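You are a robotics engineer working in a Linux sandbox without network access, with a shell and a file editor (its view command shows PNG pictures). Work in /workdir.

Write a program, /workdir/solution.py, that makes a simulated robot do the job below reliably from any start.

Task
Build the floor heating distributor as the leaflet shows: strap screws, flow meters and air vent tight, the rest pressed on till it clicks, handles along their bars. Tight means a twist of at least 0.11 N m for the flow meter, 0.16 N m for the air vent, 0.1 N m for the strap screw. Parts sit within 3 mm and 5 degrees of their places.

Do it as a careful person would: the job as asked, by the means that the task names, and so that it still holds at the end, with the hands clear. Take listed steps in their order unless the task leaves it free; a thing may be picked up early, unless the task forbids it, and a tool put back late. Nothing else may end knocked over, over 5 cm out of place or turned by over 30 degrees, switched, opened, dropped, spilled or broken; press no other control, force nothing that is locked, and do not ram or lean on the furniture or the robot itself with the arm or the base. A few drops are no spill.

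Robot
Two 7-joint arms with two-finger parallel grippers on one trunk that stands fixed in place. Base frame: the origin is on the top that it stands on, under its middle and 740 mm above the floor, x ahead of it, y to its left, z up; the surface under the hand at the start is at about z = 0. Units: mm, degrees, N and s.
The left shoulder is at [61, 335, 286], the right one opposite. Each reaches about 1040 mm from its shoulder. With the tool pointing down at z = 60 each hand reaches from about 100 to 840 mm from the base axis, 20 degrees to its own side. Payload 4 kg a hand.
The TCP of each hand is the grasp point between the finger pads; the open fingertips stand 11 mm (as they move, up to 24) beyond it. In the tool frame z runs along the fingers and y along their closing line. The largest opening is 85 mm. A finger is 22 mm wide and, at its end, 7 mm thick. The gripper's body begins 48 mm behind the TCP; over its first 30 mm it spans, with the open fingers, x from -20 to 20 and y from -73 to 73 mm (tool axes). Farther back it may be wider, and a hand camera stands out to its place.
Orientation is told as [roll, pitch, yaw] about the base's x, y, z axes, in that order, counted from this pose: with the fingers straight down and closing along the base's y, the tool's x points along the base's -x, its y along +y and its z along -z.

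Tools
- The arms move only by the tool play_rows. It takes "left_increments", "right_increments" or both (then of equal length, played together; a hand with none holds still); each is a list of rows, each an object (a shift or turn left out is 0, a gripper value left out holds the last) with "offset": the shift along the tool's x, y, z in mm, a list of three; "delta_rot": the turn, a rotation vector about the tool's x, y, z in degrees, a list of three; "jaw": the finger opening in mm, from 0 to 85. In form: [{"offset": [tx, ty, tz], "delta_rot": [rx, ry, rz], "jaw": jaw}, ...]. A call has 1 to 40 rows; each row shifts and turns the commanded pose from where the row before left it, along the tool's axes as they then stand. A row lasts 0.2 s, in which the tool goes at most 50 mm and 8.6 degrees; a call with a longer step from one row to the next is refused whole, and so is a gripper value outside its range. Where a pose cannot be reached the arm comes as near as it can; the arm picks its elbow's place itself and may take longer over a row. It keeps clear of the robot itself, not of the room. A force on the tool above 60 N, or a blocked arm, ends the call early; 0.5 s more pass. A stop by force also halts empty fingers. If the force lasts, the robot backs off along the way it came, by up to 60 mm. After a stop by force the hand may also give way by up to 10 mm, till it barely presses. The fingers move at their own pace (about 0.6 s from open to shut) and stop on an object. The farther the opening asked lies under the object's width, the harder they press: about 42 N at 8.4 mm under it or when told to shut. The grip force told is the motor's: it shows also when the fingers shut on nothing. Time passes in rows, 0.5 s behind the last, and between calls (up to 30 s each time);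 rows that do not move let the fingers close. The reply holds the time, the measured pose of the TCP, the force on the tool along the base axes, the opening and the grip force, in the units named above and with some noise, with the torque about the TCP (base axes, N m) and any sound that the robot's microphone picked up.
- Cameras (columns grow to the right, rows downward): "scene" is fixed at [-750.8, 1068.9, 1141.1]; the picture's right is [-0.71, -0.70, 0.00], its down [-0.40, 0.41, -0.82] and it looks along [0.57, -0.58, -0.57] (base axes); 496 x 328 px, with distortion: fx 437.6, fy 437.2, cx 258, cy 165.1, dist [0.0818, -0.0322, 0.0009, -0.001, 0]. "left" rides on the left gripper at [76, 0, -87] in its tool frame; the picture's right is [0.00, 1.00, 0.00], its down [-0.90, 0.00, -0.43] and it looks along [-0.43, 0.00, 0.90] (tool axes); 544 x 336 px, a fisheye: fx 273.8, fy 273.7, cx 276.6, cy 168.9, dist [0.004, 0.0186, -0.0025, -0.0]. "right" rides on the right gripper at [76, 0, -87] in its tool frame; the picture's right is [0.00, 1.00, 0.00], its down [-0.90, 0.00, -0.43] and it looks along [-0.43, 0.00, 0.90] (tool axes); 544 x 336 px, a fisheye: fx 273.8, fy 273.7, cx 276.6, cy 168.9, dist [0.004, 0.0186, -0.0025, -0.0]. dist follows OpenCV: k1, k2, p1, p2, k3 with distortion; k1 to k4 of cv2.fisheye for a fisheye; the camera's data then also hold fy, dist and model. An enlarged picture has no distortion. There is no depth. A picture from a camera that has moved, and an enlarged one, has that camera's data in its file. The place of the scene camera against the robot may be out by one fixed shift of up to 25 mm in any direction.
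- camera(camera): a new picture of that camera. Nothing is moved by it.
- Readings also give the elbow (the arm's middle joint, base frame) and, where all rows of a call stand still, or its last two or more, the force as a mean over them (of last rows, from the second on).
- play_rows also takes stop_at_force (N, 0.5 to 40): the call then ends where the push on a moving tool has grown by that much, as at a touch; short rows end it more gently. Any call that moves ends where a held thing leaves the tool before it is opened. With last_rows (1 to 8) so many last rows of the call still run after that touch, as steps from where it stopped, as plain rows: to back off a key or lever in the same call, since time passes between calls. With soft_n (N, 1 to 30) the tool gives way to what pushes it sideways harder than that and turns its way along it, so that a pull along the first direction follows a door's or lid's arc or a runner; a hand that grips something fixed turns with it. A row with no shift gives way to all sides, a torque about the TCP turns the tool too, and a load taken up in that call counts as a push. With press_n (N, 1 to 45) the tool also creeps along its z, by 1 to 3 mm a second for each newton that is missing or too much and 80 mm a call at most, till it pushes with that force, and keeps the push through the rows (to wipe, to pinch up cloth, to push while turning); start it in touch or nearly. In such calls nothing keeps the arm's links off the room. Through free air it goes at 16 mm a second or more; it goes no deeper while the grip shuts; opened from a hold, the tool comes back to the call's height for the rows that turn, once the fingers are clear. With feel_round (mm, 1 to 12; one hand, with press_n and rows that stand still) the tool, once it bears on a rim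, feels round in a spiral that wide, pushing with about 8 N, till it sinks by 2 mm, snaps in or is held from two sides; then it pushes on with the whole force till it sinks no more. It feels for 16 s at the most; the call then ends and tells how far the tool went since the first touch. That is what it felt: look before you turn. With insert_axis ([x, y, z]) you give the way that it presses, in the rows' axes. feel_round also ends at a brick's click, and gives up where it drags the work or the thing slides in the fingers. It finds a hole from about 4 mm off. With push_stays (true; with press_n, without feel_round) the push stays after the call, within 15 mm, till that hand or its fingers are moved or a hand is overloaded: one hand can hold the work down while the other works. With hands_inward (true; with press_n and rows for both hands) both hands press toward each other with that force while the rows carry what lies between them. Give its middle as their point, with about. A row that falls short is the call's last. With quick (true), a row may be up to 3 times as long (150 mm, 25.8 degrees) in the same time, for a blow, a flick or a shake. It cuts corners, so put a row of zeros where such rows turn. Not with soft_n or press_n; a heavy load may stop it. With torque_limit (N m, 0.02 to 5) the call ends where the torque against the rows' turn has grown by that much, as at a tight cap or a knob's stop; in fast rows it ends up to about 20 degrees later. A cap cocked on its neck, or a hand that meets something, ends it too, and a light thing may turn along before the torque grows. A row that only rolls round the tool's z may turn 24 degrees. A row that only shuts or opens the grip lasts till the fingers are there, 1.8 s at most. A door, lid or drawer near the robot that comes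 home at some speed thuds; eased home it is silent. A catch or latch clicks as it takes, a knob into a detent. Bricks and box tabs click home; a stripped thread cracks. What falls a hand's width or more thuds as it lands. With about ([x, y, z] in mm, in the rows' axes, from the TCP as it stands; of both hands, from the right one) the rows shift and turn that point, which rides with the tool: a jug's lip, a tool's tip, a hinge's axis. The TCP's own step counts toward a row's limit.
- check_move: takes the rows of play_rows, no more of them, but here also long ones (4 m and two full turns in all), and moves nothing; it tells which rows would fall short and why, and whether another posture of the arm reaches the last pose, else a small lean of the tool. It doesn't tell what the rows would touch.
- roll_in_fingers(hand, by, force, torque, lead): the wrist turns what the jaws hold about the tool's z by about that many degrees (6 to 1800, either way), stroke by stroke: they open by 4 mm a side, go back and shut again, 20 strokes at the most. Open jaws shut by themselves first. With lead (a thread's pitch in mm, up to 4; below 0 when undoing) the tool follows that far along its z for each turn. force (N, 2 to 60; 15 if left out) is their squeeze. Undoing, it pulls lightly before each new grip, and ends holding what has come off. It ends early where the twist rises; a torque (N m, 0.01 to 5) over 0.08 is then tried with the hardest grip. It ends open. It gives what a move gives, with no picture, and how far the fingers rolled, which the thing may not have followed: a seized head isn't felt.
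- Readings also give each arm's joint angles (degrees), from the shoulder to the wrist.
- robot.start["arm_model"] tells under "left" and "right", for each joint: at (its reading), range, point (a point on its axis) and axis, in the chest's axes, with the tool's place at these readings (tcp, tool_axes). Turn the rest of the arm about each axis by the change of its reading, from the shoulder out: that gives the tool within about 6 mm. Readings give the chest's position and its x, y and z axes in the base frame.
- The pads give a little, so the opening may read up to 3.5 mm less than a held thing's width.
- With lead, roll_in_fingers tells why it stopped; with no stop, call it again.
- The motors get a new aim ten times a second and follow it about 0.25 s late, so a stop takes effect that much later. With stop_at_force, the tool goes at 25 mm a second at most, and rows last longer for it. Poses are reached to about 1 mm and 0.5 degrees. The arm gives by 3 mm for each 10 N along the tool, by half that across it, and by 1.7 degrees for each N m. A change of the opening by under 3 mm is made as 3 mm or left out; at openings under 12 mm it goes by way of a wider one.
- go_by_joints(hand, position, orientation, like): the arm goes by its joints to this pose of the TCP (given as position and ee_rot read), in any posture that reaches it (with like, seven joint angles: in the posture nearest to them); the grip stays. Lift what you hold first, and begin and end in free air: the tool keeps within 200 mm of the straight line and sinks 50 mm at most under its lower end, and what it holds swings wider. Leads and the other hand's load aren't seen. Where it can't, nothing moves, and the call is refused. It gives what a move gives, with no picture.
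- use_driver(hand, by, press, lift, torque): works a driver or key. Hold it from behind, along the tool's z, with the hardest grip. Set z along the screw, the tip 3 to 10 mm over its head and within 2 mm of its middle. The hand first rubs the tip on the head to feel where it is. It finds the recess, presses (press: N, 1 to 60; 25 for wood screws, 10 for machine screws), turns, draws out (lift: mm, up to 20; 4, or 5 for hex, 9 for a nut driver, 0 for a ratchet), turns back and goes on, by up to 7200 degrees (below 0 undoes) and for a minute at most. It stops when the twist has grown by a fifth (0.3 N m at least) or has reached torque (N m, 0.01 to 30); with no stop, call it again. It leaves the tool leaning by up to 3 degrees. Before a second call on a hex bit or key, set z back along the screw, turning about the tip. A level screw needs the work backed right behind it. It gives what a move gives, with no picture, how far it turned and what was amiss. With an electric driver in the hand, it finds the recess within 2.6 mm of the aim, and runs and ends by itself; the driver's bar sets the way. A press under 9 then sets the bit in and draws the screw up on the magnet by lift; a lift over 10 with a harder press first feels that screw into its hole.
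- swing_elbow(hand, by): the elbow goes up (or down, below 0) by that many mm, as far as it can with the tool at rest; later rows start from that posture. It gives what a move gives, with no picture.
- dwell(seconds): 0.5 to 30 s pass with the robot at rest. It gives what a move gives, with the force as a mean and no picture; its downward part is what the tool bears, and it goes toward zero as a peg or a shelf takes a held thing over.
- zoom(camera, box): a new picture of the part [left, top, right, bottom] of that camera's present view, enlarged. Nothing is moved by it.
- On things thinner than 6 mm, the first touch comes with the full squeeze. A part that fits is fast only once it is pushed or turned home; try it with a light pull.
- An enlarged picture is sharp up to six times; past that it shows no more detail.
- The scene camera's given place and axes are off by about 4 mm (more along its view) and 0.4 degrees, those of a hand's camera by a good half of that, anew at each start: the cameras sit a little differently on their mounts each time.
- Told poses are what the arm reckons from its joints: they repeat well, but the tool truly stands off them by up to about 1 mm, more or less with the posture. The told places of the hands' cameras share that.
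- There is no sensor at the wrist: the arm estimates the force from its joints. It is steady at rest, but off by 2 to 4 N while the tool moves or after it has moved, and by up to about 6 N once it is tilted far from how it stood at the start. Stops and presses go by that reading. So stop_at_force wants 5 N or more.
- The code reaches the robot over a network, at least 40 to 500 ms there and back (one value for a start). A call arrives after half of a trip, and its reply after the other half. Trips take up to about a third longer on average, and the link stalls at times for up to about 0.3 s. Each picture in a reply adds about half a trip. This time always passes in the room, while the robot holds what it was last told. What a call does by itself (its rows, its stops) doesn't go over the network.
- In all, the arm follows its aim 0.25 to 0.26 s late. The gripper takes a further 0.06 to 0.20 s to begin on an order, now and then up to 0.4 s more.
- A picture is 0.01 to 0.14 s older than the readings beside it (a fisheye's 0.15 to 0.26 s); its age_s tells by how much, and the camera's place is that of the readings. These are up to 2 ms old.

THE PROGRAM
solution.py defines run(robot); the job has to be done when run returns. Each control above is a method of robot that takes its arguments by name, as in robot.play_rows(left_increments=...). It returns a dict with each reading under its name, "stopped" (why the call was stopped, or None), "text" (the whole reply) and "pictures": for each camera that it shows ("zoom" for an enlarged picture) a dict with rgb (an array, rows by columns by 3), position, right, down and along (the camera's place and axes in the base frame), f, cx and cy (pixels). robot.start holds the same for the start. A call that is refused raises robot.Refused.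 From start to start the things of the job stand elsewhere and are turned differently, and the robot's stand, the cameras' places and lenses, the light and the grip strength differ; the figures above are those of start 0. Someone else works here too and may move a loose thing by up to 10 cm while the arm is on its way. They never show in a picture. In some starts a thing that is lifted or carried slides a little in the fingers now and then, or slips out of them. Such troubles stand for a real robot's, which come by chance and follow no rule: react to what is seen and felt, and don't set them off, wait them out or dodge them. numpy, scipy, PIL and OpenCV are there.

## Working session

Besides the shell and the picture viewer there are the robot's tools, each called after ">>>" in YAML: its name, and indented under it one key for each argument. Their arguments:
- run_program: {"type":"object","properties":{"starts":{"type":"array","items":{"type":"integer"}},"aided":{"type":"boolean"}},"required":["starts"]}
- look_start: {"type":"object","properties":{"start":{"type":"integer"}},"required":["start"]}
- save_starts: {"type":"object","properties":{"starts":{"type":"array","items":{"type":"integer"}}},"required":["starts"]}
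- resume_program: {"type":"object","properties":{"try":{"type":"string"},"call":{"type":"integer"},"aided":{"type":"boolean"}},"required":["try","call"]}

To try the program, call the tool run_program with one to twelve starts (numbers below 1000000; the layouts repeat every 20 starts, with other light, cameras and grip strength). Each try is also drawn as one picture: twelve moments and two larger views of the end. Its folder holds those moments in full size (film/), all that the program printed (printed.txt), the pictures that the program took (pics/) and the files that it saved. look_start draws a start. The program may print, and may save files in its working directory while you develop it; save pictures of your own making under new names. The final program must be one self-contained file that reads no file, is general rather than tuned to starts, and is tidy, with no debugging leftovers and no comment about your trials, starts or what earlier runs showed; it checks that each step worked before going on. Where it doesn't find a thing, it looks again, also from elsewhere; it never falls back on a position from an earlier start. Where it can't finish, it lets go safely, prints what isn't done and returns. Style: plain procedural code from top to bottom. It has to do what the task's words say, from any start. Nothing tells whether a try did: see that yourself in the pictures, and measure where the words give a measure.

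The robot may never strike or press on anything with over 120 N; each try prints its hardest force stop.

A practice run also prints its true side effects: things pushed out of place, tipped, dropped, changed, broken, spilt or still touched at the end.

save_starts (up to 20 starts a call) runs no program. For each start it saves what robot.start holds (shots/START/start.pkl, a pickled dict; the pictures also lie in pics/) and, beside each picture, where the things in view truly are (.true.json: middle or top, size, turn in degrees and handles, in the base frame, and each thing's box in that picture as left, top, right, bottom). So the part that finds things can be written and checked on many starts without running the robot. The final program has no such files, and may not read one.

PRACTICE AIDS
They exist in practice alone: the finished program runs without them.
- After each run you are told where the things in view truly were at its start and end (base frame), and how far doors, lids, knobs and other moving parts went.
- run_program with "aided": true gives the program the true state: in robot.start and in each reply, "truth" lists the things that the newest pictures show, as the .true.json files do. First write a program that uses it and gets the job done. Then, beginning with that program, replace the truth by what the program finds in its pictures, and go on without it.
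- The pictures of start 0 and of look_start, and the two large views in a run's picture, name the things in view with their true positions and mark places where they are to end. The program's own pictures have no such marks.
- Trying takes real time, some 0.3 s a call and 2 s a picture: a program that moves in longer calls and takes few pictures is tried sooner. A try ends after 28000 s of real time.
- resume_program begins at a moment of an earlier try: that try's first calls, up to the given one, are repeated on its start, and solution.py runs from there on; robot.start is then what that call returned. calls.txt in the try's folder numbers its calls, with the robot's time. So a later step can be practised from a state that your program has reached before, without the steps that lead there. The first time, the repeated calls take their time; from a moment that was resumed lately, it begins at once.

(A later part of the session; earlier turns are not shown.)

```bash
cd /workdir && ls && wc -l src/* && cat mk.sh && cat src/a0_head.py src/a_geom.py src/a1_parts.py src/a2_hand.py
```

```text
__pycache__
dev.py
devlog.py
dv.py
dv2.py
ed.py
lg.sh
lib0.py
mk.sh
mont.py
old
pics
runs
shots
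solution.py
src
start0
t_cal.py
t_run.py
t_run2.py
t_shape1.py
t_shape2.py
t_shape3.py
tmp
   25 src/a0_head.py
  116 src/a1_parts.py
   31 src/a2_hand.py
  135 src/a_geom.py
  133 src/b_fit.py
   84 src/c_arm.py
  271 src/d_move.py
   92 src/e1_look.py
  268 src/e2_find.py
  116 src/f_survey.py
  200 src/g_plan.py
  220 src/h_handle.py
  147 src/i_fit.py
  127 src/z_run.py
 1965 total
#!/bin/sh
# usage: ./mk.sh extra.py...   (src files in order, dev helpers, then the extras);  ./mk.sh final  (no dev lines)
cd /workdir; F="src/a0_head.py src/a_geom.py src/a1_parts.py src/a2_hand.py $(ls src/[b-z]*.py | LC_ALL=C sort)"
if [ "$1" = final ]; then cat $F | grep -v '#dev$' > solution.py; else cat $F devlog.py "$@" > solution.py; fi
python -m py_compile solution.py
"""Builds the floor heating distributor of the leaflet with two arms.

The parts are found by laying their known shapes on the hand cameras' pictures. Each is picked up, handed over to
the other hand where it has to be turned upright, set on its seat, and pressed or screwed home.
"""
import functools
import itertools

import cv2
import numpy as np
import scipy.fft
from scipy.sparse.csgraph import dijkstra
from scipy.spatial import ConvexHull, cKDTree
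from scipy.spatial.transform import Rotation

X, Y, Z = np.eye(3)
HANDS = ('left', 'right')
SIDE = {'left': 1, 'right': -1}
OTHER = {'left': 'right', 'right': 'left'}
UPPER_ARM, FOREARM, WRIST = 421.0, 314.5, 309.5
STATE = {}


class Trouble(Exception):
    """A step did not work out."""


# ---------------------------------------------------------------- poses (4 x 4 matrices, mm)

def unit(v):
    return v / np.maximum(np.linalg.norm(v, axis=-1, keepdims=True), 1e-9)


def shift(x=0.0, y=0.0, z=0.0):
    pose = np.eye(4)
    pose[:3, 3] = x, y, z
    return pose


def turn(axis, degrees):
    pose = np.eye(4)
    pose[:3, :3] = Rotation.from_rotvec(np.multiply(axis, degrees), degrees=True).as_matrix()
    return pose


def frame(origin, z, y):
    """The pose with this z axis and with its y axis as near to the given one as can be."""
    pose = shift(*origin)
    pose[:3, 2] = unit(np.array(z, float))
    pose[:3, 0] = unit(np.cross(y, z))
    pose[:3, 1] = np.cross(pose[:3, 2], pose[:3, 0])
    return pose


def apply(pose, points):
    return np.asarray(points, float) @ pose[:3, :3].T + pose[:3, 3]


def inverse(pose):
    return np.linalg.inv(pose)


def rotvec(matrix):
    return Rotation.from_matrix(matrix[:3, :3]).as_rotvec(degrees=True)


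def angle_between(a, b):
    return np.degrees(np.arccos(np.clip(unit(a) @ unit(b), -1, 1)))


def heading(v):
    return np.degrees(np.arctan2(v[1], v[0]))


def wrap(degrees, period=360):
    return (degrees + period / 2) % period - period / 2


# ---------------------------------------------------------------- shapes, as lists of convex pieces

def piece(points, colour):
    """A convex piece: its corners, its planes, and its edges with the normals of the two faces."""
    points = np.asarray(points, float)
    hull = ConvexHull(points)
    edges = []
    for face, corners in enumerate(hull.simplices):
        for k, other in enumerate(hull.neighbors[face]):
            normals = hull.equations[[face, other], :3]
            if face < other and normals[0] @ normals[1] < 0.9999:
                edges.append([*points[np.delete(corners, k)], *normals])
    return {'corners': points[hull.vertices], 'planes': np.unique(hull.equations.round(5), axis=0),
            'faces': points[hull.simplices], 'edges': np.array(edges), 'colour': colour}


def box(xs, ys, zs, colour, bevel=None):
    """A box; a bevel (inset, rise) adds a narrowing top."""
    points = list(itertools.product(xs, ys, zs))
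    if bevel:
        inset = np.array([bevel[0], -bevel[0]])
        points += itertools.product(np.sort(xs) + inset, np.sort(ys) + inset, [max(zs) + bevel[1]])
    return piece(points, colour)


def lathe(profile, colour, sides=24, at=np.eye(4)):
    """A body turned about z from (z, radius) pairs; six sides make a hexagon."""
    angles = np.arange(sides) * 2 * np.pi / sides
    return piece(apply(at, [(r * np.cos(a), r * np.sin(a), z) for z, r in profile for a in angles]), colour)


def disc(radius, z, colour, at=np.eye(4)):
    return lathe([(z - 0.02, radius), (z + 0.02, radius)], colour, at=at)


def corners_of(shape):
    return np.concatenate([p['corners'] for p in shape])


def skin(shape, spacing):
    """Points all over a shape's surface."""
    points = []
    for a, b, c in np.concatenate([p['faces'] for p in shape]):
        u, v = (np.linspace(0, 1, int(np.linalg.norm(side) / spacing * 1.5) + 2) for side in (b - a, c - a))
        u, v = (g.reshape(-1, 1) for g in np.meshgrid(u, v))
        points.append(a + u * (b - a) + (1 - u) * v * (c - a))
    points = np.concatenate(points)
    return np.r_[corners_of(shape), points[np.unique((points / spacing).round(), axis=0, return_index=True)[1]]]


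def cast(shape, starts, rays):
    """How far along each ray the shape begins, and with which piece; infinity and -1 for a ray that misses."""
    nearest, which = np.full(len(rays), np.inf), np.full(len(rays), -1)
    for k, p in enumerate(shape):
        slope = rays @ p['planes'][:, :3].T
        cross = -(starts @ p['planes'][:, :3].T + p['planes'][:, 3] + 0.01) / np.where(slope == 0, 1e-9, slope)
        enter, leave = np.where(slope < 0, cross, 0).max(1), np.where(slope >= 0, cross, np.inf).min(1)
        hit = (enter < leave) & (enter < nearest)
        nearest[hit], which[hit] = enter[hit], k
    return nearest, which


def hidden(shape, points, eye):
    """Which of the points a shape hides from the eye (all in the shape's frame)."""
    return cast(shape, eye, unit(points - eye))[0] < np.linalg.norm(points - eye, axis=1) - 0.25


def outline(shape, eye, spacing):
    """Points on the edges that the eye sees, with the edges' directions (in the shape's frame)."""
    a, b, n1, n2 = np.concatenate([p['edges'] for p in shape]).transpose(1, 0, 2)
    view = unit(eye - (a + b) / 2)
    face1, face2 = (n1 * view).sum(1), (n2 * view).sum(1)
    crease = ((n1 * n2).sum(1) < 0.87) & (np.minimum(face1, face2) > 0.12)
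    keep = crease | ((face1 > 0) != (face2 > 0))
    a, b = a[keep], b[keep]
    ends = np.r_[0, np.cumsum(np.linalg.norm(b - a, axis=1))]
    along = np.arange(spacing / 2, ends[-1], spacing)
    k = np.searchsorted(ends, along) - 1
    way = unit(b - a)[k]
    points = a[k] + way * (along - ends[k])[:, None]
    seen = ~hidden(shape, points, eye)
    return points[seen], way[seen]


# ---------------------------------------------------------------- the parts, each in its own frame (z up as fitted)

def plate_shape():
    shape = [box((-95, 95), (-170, 170), (0, 12), 'plate')]
    for y in (-92, 92):
        shape += [box((-78, 78), (y - 8, y + 8), (12, 42), 'steel'), disc(2.9, 74.6, 'black', shift(0, y, 0)),
                  box((-14, 14), (y - 9.4, y + 9.4), (42, 74.6), 'steel')]
        for s in (-1, 1):
            shape += [box((s * 14, s * 34.3), (y - 8, y + 8), (42, 70.4), 'steel', (2.8, 3.3)),
                      box((s * 69.6, s * 78), (y - 8, y + 8), (42, 57.4), 'steel', (2.8, 3.3)),
                      box((-14, 14), (y + s * 9.6, y + s * 15.6), (66, 77.9), 'steel', (1.7, 2.1))]
    return shape


def bar_shape(label, port):
    """The origin is in the middle of the section at the middle port; the ball valve is toward -x."""
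    section = [(sy * y, sz * z) for sy in (-1, 1) for sz in (-1, 1) for y, z in ((17, 15), (16, 16))]
    level = turn(Y, 90) @ turn(Z, 30)
    shape = [piece([(x, y, z) for x in (-121, 145) for y, z in section], 'steel'),
             lathe([(16, 6.7), (24.8, 6.7), (26, 5.5)], 'brass', at=shift(128)),
             lathe([(0, 9), (25, 9)], 'steel', at=shift(-142)),
             box((-145.8, -138.2), (-3.8, 3.8), (25, 31.2), 'brass', (1.2, 1.8)),
             lathe([(-130, 19), (-121, 19)], 'brass', 6, level), lathe([(-154, 16), (-130, 16)], 'steel', at=level),
             lathe([(-164, 19), (-154, 19)], 'steel', 6, level)]
    for s in (-1, 1):
        shape += [box((s * 79.8, s * 82.8), (-20, 20), (-19.4, 14.5), 'steel'),
                  box((-72, 72), (s * 16.8, s * 17.1), (-4, 4), label)]
    for x in (-50, 0, 50):
        shape += [lathe(port, 'brass', at=shift(x)), lathe([(-39.2, 10.4), (-16, 10.4)], 'brass', at=shift(x))]
    return shape


def handle_shape(colour):
    wing = ((8.9, 3.3), (26.5, 8.4), (26.5, 21), (15, 21), (8.9, 14))
    return [box((-8.9, 8.9), (-8.9, 8.9), (0, 14), colour)] + [
        piece([(s * x, y, z) for x, z in wing for y in (-3, 3)], colour) for s in (-1, 1)]


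SHAPES = {
    'plate': plate_shape(),
    'flow bar': bar_shape('red', [(16, 6), (25.3, 6), (26.5, 4.8)]),
    'return bar': bar_shape('blue', [(16, 14.7), (23.8, 14.7), (25, 13.5)]),
    'strap': [box((-9, 9), (-73, 73), (10.7, 14.9), 'steel'), disc(3.35, 14.9, 'any')] + [
        box((-9, 9), (s * 69.7, s * 73), (0, 10.7), 'steel') for s in (-1, 1)],
    'screw': [lathe([(0, 2.2), (1, 2.9), (16, 2.9)], 'dull'), lathe([(16, 5.4), (19, 5.4), (20, 4.3)], 'steel'),
              disc(3.15, 20, 'any')],
    'flow meter': [lathe([(0, 12.7), (12.2, 12.7)], 'brass', 6, turn(Z, 30)),
                   lathe([(12.2, 10), (24, 10), (27, 7.6)], 'black'), lathe([(27, 7.5), (58, 7.5), (61, 5)], 'white'),
                   lathe([(51, 7.6), (54, 7.6)], 'red')],
    'lock ring': [lathe([(0, 14.6), (15, 14.6)], 'red'), disc(11.2, 15, 'any'), disc(11.2, 0, 'any')],
    'actuator': [lathe([(0, 19), (11, 19)], 'steel'), lathe([(11, 20), (42.7, 20), (48, 17)], 'white'),
                 lathe([(48, 11), (52, 11)], 'blue')],
    'thermometer': [lathe([(0, 12.5), (12, 12.5)], 'black'), lathe([(12, 20), (26.5, 20)], 'steel'),
                    disc(18.7, 26.5, 'white')],
    'air vent': [lathe([(0, 14), (12, 14)], 'brass', 6, turn(Z, 30)), lathe([(12, 16), (43, 16), (47, 13.2)], 'brass'),
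                 lathe([(47, 3.5), (53, 3.5)], 'brass')],
    'cap': [lathe([(0, 6.5), (14, 6.5)], 'black')],
    'red handle': handle_shape('red'),
    'blue handle': handle_shape('blue'),
    'leaflet': [piece([(x, y, z) for x, z in ((0, 0), (151, 266), (160, 266), (160, 0)) for y in (-210, 210)], 'steel')],
    'cradle': [box((-102, 102), (-20, 20), (0, 6), 'wood')] + [
        box((s * 88, s * 102), (-21, 21), (0, 29), 'wood') for s in (-1, 1)],
    'block': [box((-14, 14), (-45, 45), (0, 16), 'wood')] + [disc(2.8, 16, 'any', shift(0, y)) for y in (-25, 25)],
    'driver': [lathe([(0, 11), (4, 15), (14, 16)], 'brass'), lathe([(14, 16), (76, 15)], 'black'),
               lathe([(76, 13), (96, 13), (102, 7)], 'brass'), lathe([(102, 3), (204, 3)], 'steel')],
    'unseen': [box((-100, 800), (-800, 800), (0, 90), 'any'), box((490, 800), (-420, 420), (0, 280), 'any')],
}

# How each thing can rest, the usual way first: its turn from upright, and the turn about the vertical after which
# it looks the same.
ON_ITS_SIDE, UPRIGHT = (turn(Y, 90), 360), (np.eye(4), 0)
BAR_RESTS = [(turn(X, roll), 360) for roll in (0, 90, -90)]
HANDLE_RESTS = [(np.eye(4), 180), (turn(X, 180), 180), (turn(X, 90), 360)]
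RESTS = {
    'plate': [(np.eye(4), 180)], 'cradle': [(np.eye(4), 180)], 'block': [(np.eye(4), 180)],
    'driver': [(turn(Y, 92), 360)],
    'flow bar': BAR_RESTS, 'return bar': BAR_RESTS, 'red handle': HANDLE_RESTS, 'blue handle': HANDLE_RESTS,
    'strap': [(np.eye(4), 180), (turn(Y, 180), 180), ON_ITS_SIDE],
    'screw': [(turn(Y, 79), 360), (turn(Y, 180), 0)],
    'flow meter': [(turn(Y, 96), 360), UPRIGHT],
    'lock ring': [UPRIGHT, (turn(Y, 90), 180)],
    'actuator': [ON_ITS_SIDE, UPRIGHT, (turn(Y, 180), 0)],
    'thermometer': [UPRIGHT, (turn(Y, 180), 0), ON_ITS_SIDE, (turn(Y, 58), 360)],
    'air vent': [ON_ITS_SIDE, UPRIGHT],
    'cap': [UPRIGHT, (turn(Y, 90), 180)],
}
COUNTS = {'flow bar': 1, 'return bar': 1, 'strap': 2, 'screw': 2, 'flow meter': 3, 'lock ring': 3, 'actuator': 3,
          'thermometer': 1, 'air vent': 1, 'cap': 1, 'red handle': 1, 'blue handle': 1}
SPINS = {**dict.fromkeys(COUNTS, 15), 'flow bar': 360, 'return bar': 360, 'strap': 180, 'red handle': 180,
         'blue handle': 180}
SKINS = {kind: skin(SHAPES[kind], 4) for kind in COUNTS}
MIDDLES = {kind: (corners_of(shape).min(0) + corners_of(shape).max(0)) / 2 for kind, shape in SHAPES.items()}
LENGTHS = {kind: np.ptp(corners_of(shape), axis=0).max() for kind, shape in SHAPES.items()}


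def middle_of(thing):
    return apply(thing['pose'], MIDDLES[thing['kind']])


def rested(kind, turned, x=0.0, y=0.0, ground=0.0):
    """The pose of a thing that is turned so, has its middle over (x, y) and rests on the ground."""
    pose = turned @ shift(*-MIDDLES[kind])
    return shift(x, y, ground - apply(pose, corners_of(SHAPES[kind]))[:, 2].min()) @ pose


def resting_up(kind, wish):
    """Of the directions in a thing that can point up when it rests, the one nearest to a wished one."""
    ups = [turn(Z, spin)[:3, :3] @ turned[2, :3] for turned, _ in RESTS[kind] for spin in range(0, 360, SPINS[kind])]
    return max(ups, key=lambda up: up @ wish)


def tipped(a, b, most=180):
    """The least turn that takes one direction to another, or at most that many degrees toward it."""
    return turn(unit(np.cross(a, b)), min(angle_between(a, b), most))


# ---------------------------------------------------------------- the gripper, in the tool's frame

DOWN = np.diag([-1.0, 1.0, -1.0, 1.0])
CAMERA = frame([76, 0, -87], [-0.4305, 0, 0.9026], [-0.9026, 0, -0.4305])
PALM = [box((-19.5, 19.5), (-42, 42), (-100, -48), 'black'), lathe([(-360, 47), (-150, 47), (-100, 39)], 'black', 12),
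        box((-54, -34), (-20, 20), (-119, -83), 'black'), box((38, 96), (-13, 13), (-120, -83), 'black'),
        box((30, 72), (-45, 45), (-160, -134), 'white')]


def fingertip(opening):
    """How far the fingertips stand beyond the TCP."""
    return np.interp(opening, [20, 30, 40, 50, 60, 70, 85], [24.2, 23.6, 22.7, 21.0, 19.1, 16.5, 11.3])


@functools.cache
def finger_shape(opening):
    half, tip = opening / 2, fingertip(opening)
    links = [(14, half, tip - 37.5), (14, half + 13.5, tip - 37.5), (14, half + 26 + opening / 13, tip - 46),
             (19.5, 68, -58), (19.5, 69, -92), (19.5, 12, -92), (19.5, 12, -50)]
    return [part for s in (-1, 1) for part in (
        box((-11, 11), (s * half, s * (half + 7)), (tip - 37.5, tip), 'black'),
        box((-8, 8), (s * (half + 7), s * (half + 13)), (tip - 37.5, tip - 6), 'black'),
        piece([(side * x, s * y, z) for side in (-1, 1) for x, y, z in links], 'black'))]


@functools.cache
def gripper_skin(opening):
    fingers = finger_shape(opening)
    return np.r_[skin(fingers[:2] + fingers[3:5], 3.5), skin(fingers[2::3] + PALM[:1], 8), skin(PALM[1:], 14)]
```

```bash
cd /workdir; nproc; free -g
```

```text
2
               total        used        free      shared  buff/cache   available
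Mem:               3           0           2           0           0           3
Swap:              0           0           0
```

```bash
cd /workdir && cat src/b_fit.py src/c_arm.py src/d_move.py
```

```text
# ---------------------------------------------------------------- pictures and fitting shapes to them

def project(view, points):
    """Pixels of base-frame points in an enlarged picture."""
    q = apply(inverse(view['pose']), points)
    return view['centre'] + view['f'] * q[..., :2] / np.maximum(q[..., 2:], 1.0)


def on_plane(view, pixels, z):
    """Where the rays through these pixels meet the level z."""
    rays = np.c_[(np.atleast_2d(pixels) - view['centre']) / view['f'], np.ones(len(np.atleast_2d(pixels)))]
    rays = rays @ view['pose'][:3, :3].T
    eye = view['pose'][:3, 3]
    return eye + rays * ((z - eye[2]) / np.minimum(rays[:, 2], -0.05))[:, None]


def sample(image, pixels):
    """The image's values at pixels of any array shape."""
    count = pixels.size // 2
    grid = np.resize(pixels.astype(np.float32), (count // 512 + 1, 512, 2))
    values = cv2.remap(image, grid, None, cv2.INTER_LINEAR).reshape(-1, *image.shape[2:])
    return values[:count].reshape(pixels.shape[:-1] + image.shape[2:])


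def colour_planes(rgb):
    """The logarithms of brightness and of two colour ratios."""
    r, g, b = cv2.split(cv2.log(cv2.GaussianBlur(rgb.astype(np.float32), (0, 0), 1.1) + 14))
    return cv2.merge([(r + g + b) / 3, r - g, g - b])


def plane_gradients(rgb):
    """Gradients along a picture's two axes; colour counts more than shade."""
    planes = colour_planes(rgb) * np.float32([1, 1.8, 1.8])
    return [cv2.Sobel(planes, -1, dx, 1 - dx, scale=0.125) for dx in (1, 0)]


def remembered(work):
    """Keeps what is worked out from a view, though only for the last few pictures, to spare memory."""
    kept = []

    def fetch(view):
        if not any(view['rgb'] is rgb for rgb, _ in kept):
            kept[:] = kept[-2:] + [(view['rgb'], work(view))]
        return next(value for rgb, value in kept if view['rgb'] is rgb)
    return fetch


@remembered
def gradients(view):
    return plane_gradients(view['rgb'])


def edge_search(view, shape, pose, reach, count):
    """For points on the shape's outline: the picture's strongest edges across it, within reach (mm)."""
    eye = apply(inverse(pose), view['pose'][:3, 3])
    corners = corners_of(shape)
    scale = view['f'] / np.linalg.norm(corners.mean(0) - eye)
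    points, way = outline(shape, eye, max(2.5 / scale, np.ptp(corners, axis=0).sum() * 4 / count))
    points, way = apply(pose, points), way @ pose[:3, :3].T
    pixels = project(view, points)
    tangent = project(view, points + 0.1 * way) - pixels
    free = (sample(view['free'], pixels) > 0) & (np.linalg.norm(tangent, axis=1) > 0.02 * scale)
    for screen, place in view.get('screens', ()):
        free &= ~hidden(screen, apply(inverse(place), points), apply(inverse(place), view['pose'][:3, 3]))
    points, pixels, tangent = points[free], pixels[free], unit(tangent[free])
    normal = tangent[:, ::-1] * [1, -1]
    steps = np.arange(-int(reach * scale) - 3, int(reach * scale) + 4)
    line = pixels[:, None] + steps[:, None] * normal[:, None]
    gx, gy = (sample(g, line) for g in gradients(view))
    across = np.linalg.norm(gx * normal[:, None, :1] + gy * normal[:, None, 1:], axis=2)
    along = np.linalg.norm(gx * tangent[:, None, :1] + gy * tangent[:, None, 1:], axis=2)
    before, here, after = across[:, :-2], across[:, 1:-1], across[:, 2:]
    power = np.maximum(here - 1.5 * along[:, 1:-1], 0) * (here >= before) * (here > after)
    offset = steps[1:-1] + 0.5 * (before - after) / np.minimum(before - 2 * here + after, -1e-6)
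    best = np.argsort(-power, axis=1)[:, :5]
    power, offset = np.take_along_axis(power, best, 1), np.take_along_axis(offset, best, 1)
    return {'points': points, 'pixels': pixels, 'normal': normal, 'scale': scale,
            'offset': np.clip(offset, steps[0], steps[-1]), 'strength': power ** 2 / (power ** 2 + 0.035 ** 2)}


def twisted(pivot, twist):
    """The base-frame motion that shifts by twist[:3] and turns by twist[3:] (degrees) in the pivot's frame."""
    return pivot @ shift(*twist[:3]) @ turn(twist[3:], 1) @ inverse(pivot)


def solve_edges(found, slopes, reach, stiffness, strain=0.0):
    """The change of the unknowns that lays most outline points on edges, sought with a narrowing window.

    Springs of the given stiffness, stretched by strain already, hold the unknowns back."""
    offset = np.concatenate([f['offset'] / f['scale'] for f in found])
    strength = np.concatenate([f['strength'] for f in found])
    pixel = np.concatenate([np.full(len(f['offset']), 1 / f['scale']) for f in found])
    slopes = np.concatenate(slopes)
    change = np.zeros(slopes.shape[1])
    for width in reach * np.geomspace(0.6, 0.15, 9):
        miss = offset - (slopes @ change)[:, None]
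        pull = strength * np.exp(-0.5 * (miss / np.maximum(width, 0.8 * pixel)[:, None]) ** 2)
        pull /= pull.sum(1, keepdims=True) + 0.25
        normal_matrix = slopes.T @ (slopes * pull.sum(1)[:, None]) + np.diag(stiffness)
        change += np.linalg.solve(normal_matrix, slopes.T @ (pull * miss).sum(1) - stiffness * (strain + change))
    return change


def edge_slopes(view, found, motions):
    """How far (mm) each small motion carries the outline points across their edges."""
    return np.stack([((project(view, apply(m, found['points'])) - found['pixels']) * found['normal']).sum(1)
                     for m in motions], axis=1) / found['scale']


def edge_score(found):
    """The share of outline points that lie on an edge."""
    hits = [(f['strength'] * (np.abs(f['offset']) < max(1.6, 0.45 * f['scale']))).max(1, initial=0) for f in found]
    return np.concatenate(hits).sum() / max(sum(map(len, hits)), 20)


def fit(views, shape, pose, free, reaches=(4, 2, 1), axes=np.eye(4), count=400, spread=(4, 14)):
    """Moves a shape till its outline lies on the views' edges; returns its pose and the score.

    free lists what may change: 0 to 2 are shifts along, 3 to 5 turns about the given axes. spread tells
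    how far the pose is likely to be off, in mm and in degrees."""
    stiffness, strain = np.where(np.array(free) < 3, *spread) ** -2.0, 0.0
    for reach in reaches:
        pivot = shift(*apply(pose, corners_of(shape).mean(0)))
        pivot[:3, :3] = axes[:3, :3]
        motions = [twisted(pivot, 0.1 * np.eye(6)[k]) for k in free]
        found = [edge_search(view, shape, pose, reach, count) for view in views]
        slopes = [10 * edge_slopes(view, f, motions) for view, f in zip(views, found)]
        twist = np.zeros(6)
        twist[list(free)] = solve_edges(found, slopes, reach, stiffness, strain)
        pose, strain = twisted(pivot, twist) @ pose, strain + twist[list(free)]
    return pose, edge_score([edge_search(view, shape, pose, 0.6, count) for view in views])


# ---------------------------------------------------------------- the arms' kinematics

def arm_pose(hand, joints):
    """The tool's pose at these joint angles, and each joint's point and axis."""
    model = STATE['model'][hand]
    pose, points, axes = shift(*STATE['chest']), [], []
    for point, axis, angle in zip(model['point'], model['axis'], np.radians(joints - model['at'])):
        points.append(pose[:3, :3] @ point + pose[:3, 3])
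        axes.append(pose[:3, :3] @ axis)
        step = np.eye(4)
        step[:3, :3] = cv2.Rodrigues(axis * angle)[0]
        step[:3, 3] = point - step[:3, :3] @ point
        pose = pose @ step
    return pose @ model['tool'], np.array(points), np.array(axes)


def follow(hand, joints, goal, steps=3, weights=np.ones(7)):
    """The joint angles that reach the goal with the least change, or None."""
    for _ in range(steps):
        pose, points, axes = arm_pose(hand, joints)
        error = np.r_[(goal[:3, 3] - pose[:3, 3]) / 300, cv2.Rodrigues(goal[:3, :3] @ pose[:3, :3].T)[0].ravel()]
        if np.linalg.norm(error) < 0.002:
            return joints
        jacobian = np.r_[np.cross(axes, pose[:3, 3] - points).T / 300, axes.T] * weights
        change = weights * (jacobian.T @ np.linalg.solve(jacobian @ jacobian.T + 1e-3 * np.eye(6), error))
        joints = joints + np.degrees(change) * min(1, 0.6 / np.abs(change).max())
    return joints if np.linalg.norm(error) < 0.02 else None


def joint_room(hand, joints):
    """Degrees left to the nearest joint limit; the elbow needs least."""
    low, high = STATE['model'][hand]['range'].T
    return (np.minimum(joints - low, high - joints) * [1, 1, 1, 3, 1.5, 1.5, 0.7]).min()


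def wrist_reach(hand, tool):
    """The way from the shoulder to the wrist."""
    return apply(tool, [0, 0, -WRIST]) - STATE['chest'] - STATE['model'][hand]['point'][1]


def postures(hand, goal):
    """Elbow-up postures that reach the goal clear of the joint limits, the plainest first."""
    reach = wrist_reach(hand, goal)
    span = np.linalg.norm(reach)
    if not 255 < span < 722:
        return
    elbow = 180 - np.degrees(np.arccos((UPPER_ARM ** 2 + FOREARM ** 2 - span ** 2) / (2 * UPPER_ARM * FOREARM)))
    lean = angle_between(reach, Z) - np.degrees(np.arcsin(FOREARM * np.sin(np.radians(elbow)) / span))
    for swivel, (roll, bend) in itertools.product((0, 35, -35), ((0, 50), (0, -50), (90, 50), (-90, 50))):
        joints = np.array([-SIDE[hand] * heading(reach), lean, swivel, elbow, roll, bend, 0.0])
        pose, _, axes = arm_pose(hand, joints)
        joints[6] = rotvec(goal @ inverse(pose)) @ axes[6]
        joints = follow(hand, joints, goal, 25, np.array([1, 1, 0, 1, 1, 1, 1.0]))
        if joints is not None:
            joints = wrap(joints)
            if joint_room(hand, joints) > 10 and abs(joints[4]) < 125 and abs(joints[1]) < 95:
                yield joints


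def between(start, goal, step=40.0, turn_step=8.0):
    """Poses along the straight way from one pose to another."""
    tip = np.cross(start[:3, 2], goal[:3, 2])
    tip = unit(tip) * angle_between(start[:3, 2], goal[:3, 2])
    spin = rotvec(inverse(turn(tip, 1) @ start) @ goal)[2]
    way = goal[:3, 3] - start[:3, 3]
    count = int(max(np.linalg.norm(way) / step, np.hypot(np.linalg.norm(tip), spin) / turn_step)) + 1
    poses = []
    for share in np.arange(1, count + 1) / count:
        poses.append(turn(tip, share) @ start @ turn(Z, spin * share))
        poses[-1][:3, 3] = start[:3, 3] + way * share
    return poses


def rehearse(hand, joints, poses, room=6):
    """The joint angles along these poses, or None where a joint would come near its limit."""
    least, track = min(room, joint_room(hand, joints) - 1), []
    for pose in poses:
        joints = follow(hand, joints, pose, 6)
        if joints is None or joint_room(hand, joints) < least:
            return None
        track.append(joints)
    return track


# ---------------------------------------------------------------- what stands in the way

MAP_CORNER, MAP_SIZE = np.array([-450, -1050]), np.array([1500, 2100])
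ROBOT_FEET = [lathe([(0, 51), (55, 51)], 'black', 16), box((-170, 77), (-29, 29), (85, 103), 'black')] + [
    lathe([(0, 50), (340, 50)], 'white', 12, shift(60, y)) for y in (-330, 330)]
ROBOT_POST = piece([(x, y, z) for x, z in ((30, 0), (30, 110), (-300, 900), (-450, 0)) for y in (-26, 26)], 'black')


def height_map(things):
    """The height of the highest thing over each square millimetre of the table."""
    heights = np.zeros(MAP_SIZE, np.float32)
    for shape, pose in [(ROBOT_FEET + [ROBOT_POST], np.eye(4))] + [(SHAPES[t['kind']], t['pose']) for t in things]:
        for p in shape:
            corners, planes = apply(pose, p['corners']), p['planes'] @ inverse(pose)
            cells = np.clip((corners[:, :2] - MAP_CORNER).round().astype(np.int32), 0, MAP_SIZE - 1)
            low, high = cells.min(0), cells.max(0) + 1
            inside = cv2.fillConvexPoly(np.zeros(high - low, np.uint8), cv2.convexHull((cells - low)[:, ::-1].copy()), 1)
            x, y = np.ogrid[low[0]:high[0], low[1]:high[1]]
            top = np.full(inside.shape, corners[:, 2].max())
            for a, b, c, d in planes[planes[:, 2] > 0.3]:
                top = np.minimum(top, -(a * (x + MAP_CORNER[0]) + b * (y + MAP_CORNER[1]) + d) / c)
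            heights[x, y] = np.maximum(heights[x, y], top * inside)
    return heights


def widened(heights, margin):
    """The map with everything grown sideways by a margin."""
    return cv2.dilate(heights, np.ones((2 * margin + 1,) * 2, np.uint8))


def airspace():
    """The map that a travelling hand has to stay above."""
    return widened(height_map(standing()), 14) + 14


def gap(heights, points):
    """How far the lowest of the points is above the map."""
    cells = np.clip((points[:, :2] - MAP_CORNER).round().astype(int), 0, MAP_SIZE - 1)
    return (points[:, 2] - heights[cells[:, 0], cells[:, 1]]).min()


def standing(but=None):
    """All known things that are in no hand."""
    return [t for t in STATE['things'] if t is not but and not any(t is held for held in STATE['held'].values())]


def load_skin(hand):
    """Points on a gripper and on what it holds, in the tool's frame."""
    held, points = STATE['held'][hand], gripper_skin(round(opening_of(hand)))
    return points if held is None else np.r_[points, apply(held['grasp'], SKINS[held['kind']])]


def skeleton(hand, joints):
    """Balls (x, y, z, radius) that fill an arm: ten in the upper arm, ten in the forearm, the rest in the hand."""
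    pose, points, _ = arm_pose(hand, joints)
    hand_balls = np.r_[np.linspace([0, 0, -280, 50], [0, 0, -100, 50], 6),
                       [[0, 40, -65, 40], [0, -40, -65, 40], [0, 35, -10, 35], [0, -35, -10, 35], [65, 0, -125, 50]]]
    held = STATE['held'][hand]
    if held and LENGTHS[held['kind']] > 100:
        hand_balls = np.r_[hand_balls, [[*p, 15] for p in apply(held['grasp'], SKINS[held['kind']][::25])]]
    links = np.r_[np.linspace(points[1], points[3], 10), np.linspace(points[3], points[5], 10)]
    return np.r_[np.c_[links, np.full(20, 55.0)], np.c_[apply(pose, hand_balls[:, :3]), hand_balls[:, 3]]]


def ball_gap(a, b):
    return (np.linalg.norm(a[:, None, :3] - b[:, :3], axis=2) - a[:, None, 3] - b[:, 3]).min()


def arms_clear(hand, joints, other_balls, room=25):
    """Whether a hand is clear of its own upper arm, and the whole arm of the other one."""
    balls = skeleton(hand, joints)
    return ball_gap(balls[22:], balls[:8]) > room - 20 and ball_gap(balls, other_balls) > room


def free_posture(hand, joints, heights, points):
    """Whether the hand is above the map and the arms are clear."""
    return (gap(heights, apply(arm_pose(hand, joints)[0], points)) > 0
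            and arms_clear(hand, joints, skeleton(OTHER[hand], joints_of(OTHER[hand]))))


# ---------------------------------------------------------------- moving the arms

def call(control, **arguments):
    """Uses one of the robot's controls and keeps its readings."""
    try:
        reply = getattr(STATE['robot'], control)(**arguments)
    except STATE['robot'].Refused as refusal:
        raise Trouble(f'{control} was refused: {refusal}') from None
    STATE['reading'] = {**STATE['reading'], **reply}
    STATE['snaps'] += any('heard' in line and ('snap' in line or 'click' in line) for line in reply['text'].splitlines())
    log_call(control, arguments, reply)  #dev
    return reply


def tool_of(hand):
    pose = shift(*STATE['reading'][hand + '_position'])
    pose[:3, :3] = Rotation.from_euler('xyz', STATE['reading'][hand + '_ee_rot'], degrees=True).as_matrix()
    return pose @ DOWN


def joints_of(hand):
    return np.array(STATE['reading'][hand + '_joint angles'], float)


def opening_of(hand):
    return float(np.clip(STATE['reading'][hand + '_grip_width'], 0, 85))


def miss(a, b):
    """How far apart two poses are, in mm or degrees, whichever is more."""
    return max(np.linalg.norm(a[:3, 3] - b[:3, 3]), np.linalg.norm(rotvec(inverse(a) @ b)))


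def play(hand, poses, jaw=None, **options):
    """Runs rows through these poses; the reply is that of the last call."""
    for first in range(0, len(poses), 40):
        rows = []
        for pose in poses[first:first + 40]:
            step = inverse(STATE['aim'][hand]) @ pose
            rows.append({'offset': step[:3, 3].tolist(), 'delta_rot': rotvec(step).tolist()})
            rows[-1].update({} if jaw is None else {'jaw': float(np.clip(jaw, 0, 85))})
            STATE['aim'][hand] = pose
        reply = call('play_rows', **{hand + '_increments': rows}, **options)
        if reply['stopped']:
            STATE['aim'][hand] = tool_of(hand)
            break
    return reply


def rest(hand, rows=2, **options):
    return play(hand, [STATE['aim'][hand]] * rows, **options)


def set_jaws(hand, opening):
    """Opens or shuts the fingers; returns the opening that they reach."""
    play(hand, [STATE['aim'][hand]], opening)
    return opening_of(hand)


def mind_stop(hand, reply):
    """Raises a trouble if a call was stopped, unless only because an empty hand came off something."""
    if reply['stopped'] and (STATE['held'][hand] or 'left the tool' not in reply['stopped']):
        raise Trouble(f'the {hand} hand was {reply["stopped"]}')


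def move(hand, goal, step=40.0, jaw=None, within=3.0):
    """Goes straight to a pose in free air, and corrects what the tool misses it by."""
    for attempt in range(5):
        mind_stop(hand, play(hand, between(STATE['aim'][hand], goal, step) + [goal], jaw))
        if miss(tool_of(hand), goal) < (within if attempt < 2 else 3):
            return
        STATE['aim'][hand] = tool_of(hand)
    log('short', hand, (tool_of(hand) - goal)[:3, 3].round(1), miss(tool_of(hand), goal), joints_of(hand), STATE['reading'][hand + '_ft_force'])  #dev
    raise Trouble(f'the {hand} hand fell short')


def shifted(hand, joints, by):
    """The posture with the tool shifted so, or None."""
    pose = arm_pose(hand, joints)[0]
    track = rehearse(hand, joints, between(pose, shift(*by) @ pose))
    return track and track[-1]


def route(hand, last, heights, detours):
    """Postures between which the arm can go by its joints, clear of everything; None if there are none."""
    first, points = joints_of(hand), load_skin(hand)
    stops = [shifted(hand, end, by) for end in (first, last) for by in detours] + [next(postures(hand, HUB[hand]))]
    stops = np.array([first, last] + [q for q in stops if q is not None and free_posture(hand, q, heights, points)])
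    costs = np.abs(stops[:, None] - stops).max(2) + 25

    @functools.cache
    def free(a, b):
        track = np.linspace(stops[a], stops[b], int((costs[a, b] - 25) / 3) + 2)[1:]
        return all(free_posture(hand, joints, heights, points) for joints in track)

    while (before := dijkstra(costs, indices=0, return_predecessors=True)[1])[1] >= 0:
        way = [1]
        while way[0]:
            way.insert(0, before[way[0]])
        blocked = next((leg for leg in zip(way, way[1:]) if not free(*leg)), None)
        if blocked is None:
            return list(stops[way[1:]])
        costs[blocked] = np.inf
    return None


def travel(hand, goal, posture=None):
    """Takes the tool to a pose in free air, by the joints and round all that stands in the way."""
    heights = airspace()
    back_out(hand, heights)
    ends = list(itertools.islice(postures(hand, goal), 3)) if posture is None else [posture]
    way = next(filter(None, (route(hand, last, heights, detours) for detours in DETOURS for last in ends)), None)
    if way is None:
        raise Trouble(f'the {hand} hand has no free way')
    for last in way:
        first = joints_of(hand)
        steps = np.linspace(first, last, int(np.abs(last - first).max() / 65) + 2)[1:]
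        for joints in steps:
            swing(hand, goal if last is way[-1] and np.allclose(joints, last) else arm_pose(hand, joints)[0], joints)
    if miss(tool_of(hand), goal) > 3:
        move(hand, goal)


def swing(hand, goal, joints):
    """One short leg of a journey."""
    orientation = Rotation.from_matrix((goal @ DOWN)[:3, :3]).as_euler('xyz', degrees=True)
    try:
        reply = call('go_by_joints', hand=hand, position=goal[:3, 3].tolist(), orientation=orientation.tolist(),
                     like=joints.tolist())
    except Trouble:
        move(hand, goal)
        return
    STATE['aim'][hand] = tool_of(hand) if reply['stopped'] else goal
    mind_stop(hand, reply)


def way_out(heights, tool, points, spare=0):
    """From a low pose to one above the map: straight up, and then aside if something tall stands close by."""
    def headroom(over, aside):
        return max(20, 6 - gap(over, apply(aside @ tool, points))) + spare

    rise = headroom(heights, np.eye(4))
    if rise < 150 + spare:
        return [tool, shift(z=rise) @ tool]
    asides = [shift(*reach * turn(Z, yaw)[:2, 0]) for reach in (25, 45) for yaw in range(0, 360, 30)]
    aside = min(asides, key=lambda a: headroom(heights, a) + np.linalg.norm(a[:2, 3]) / 2)
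    rise = max(headroom(heights, aside), headroom(heights * (heights < 110), np.eye(4)))
    return [tool, shift(z=rise) @ tool, shift(z=rise) @ aside @ tool]


def back_out(hand, heights):
    """Takes the tool clear of the map."""
    if -330 < gap(heights, apply(tool_of(hand), load_skin(hand))) < 4:
        for pose in way_out(heights, STATE['aim'][hand], load_skin(hand))[1:]:
            move(hand, pose)


DETOURS = [[(0, 0, 70), (0, 0, 180)], list(itertools.product((-110, 0, 110), (-110, 0, 110), (25, 130)))]
HUB = {hand: shift(360, SIDE[hand] * 330, 360) @ turn(Z, 180) @ DOWN for hand in HANDS}
PARKED = {hand: shift(290, SIDE[hand] * 580, 330) @ turn(Z, 180 + SIDE[hand] * 47) @ DOWN for hand in HANDS}


@functools.cache
def parked_balls(hand):
    return skeleton(hand, next(postures(hand, PARKED[hand])))


def park(hand):
    if miss(tool_of(hand), PARKED[hand]) > 10:
        travel(hand, PARKED[hand])


def wake(robot):
    """Reads the start, and brings both hands up and apart."""
    start = robot.start
    STATE.update(robot=robot, reading=start, chest=np.array(start['chest position']), model={}, aim={}, snaps=0,
                 held=dict.fromkeys(HANDS), mount={hand: np.eye(4) for hand in HANDS},
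                 things=[{'kind': 'unseen', 'pose': np.eye(4)}])
    STATE['last seen'] = {}
    for hand in HANDS:
        model = {name: np.array(value, float) for name, value in start['arm_model'][hand].items()}
        model.update(axis=unit(model['axis']), tool=frame(model['tcp'], *model['tool_axes'][:0:-1]))
        STATE['model'][hand], STATE['aim'][hand] = model, tool_of(hand)
    for hand in sorted(HANDS, key=lambda h: -SIDE[h] * tool_of(h)[1, 3]):
        x, y, z = tool_of(hand)[:3, 3]
        move(hand, shift(380 - x, SIDE[hand] * max(0, 250 - SIDE[hand] * y), max(0, 330 - z)) @ tool_of(hand), jaw=85)
    for hand in HANDS:
        park(hand)
        parked_balls(hand)
```

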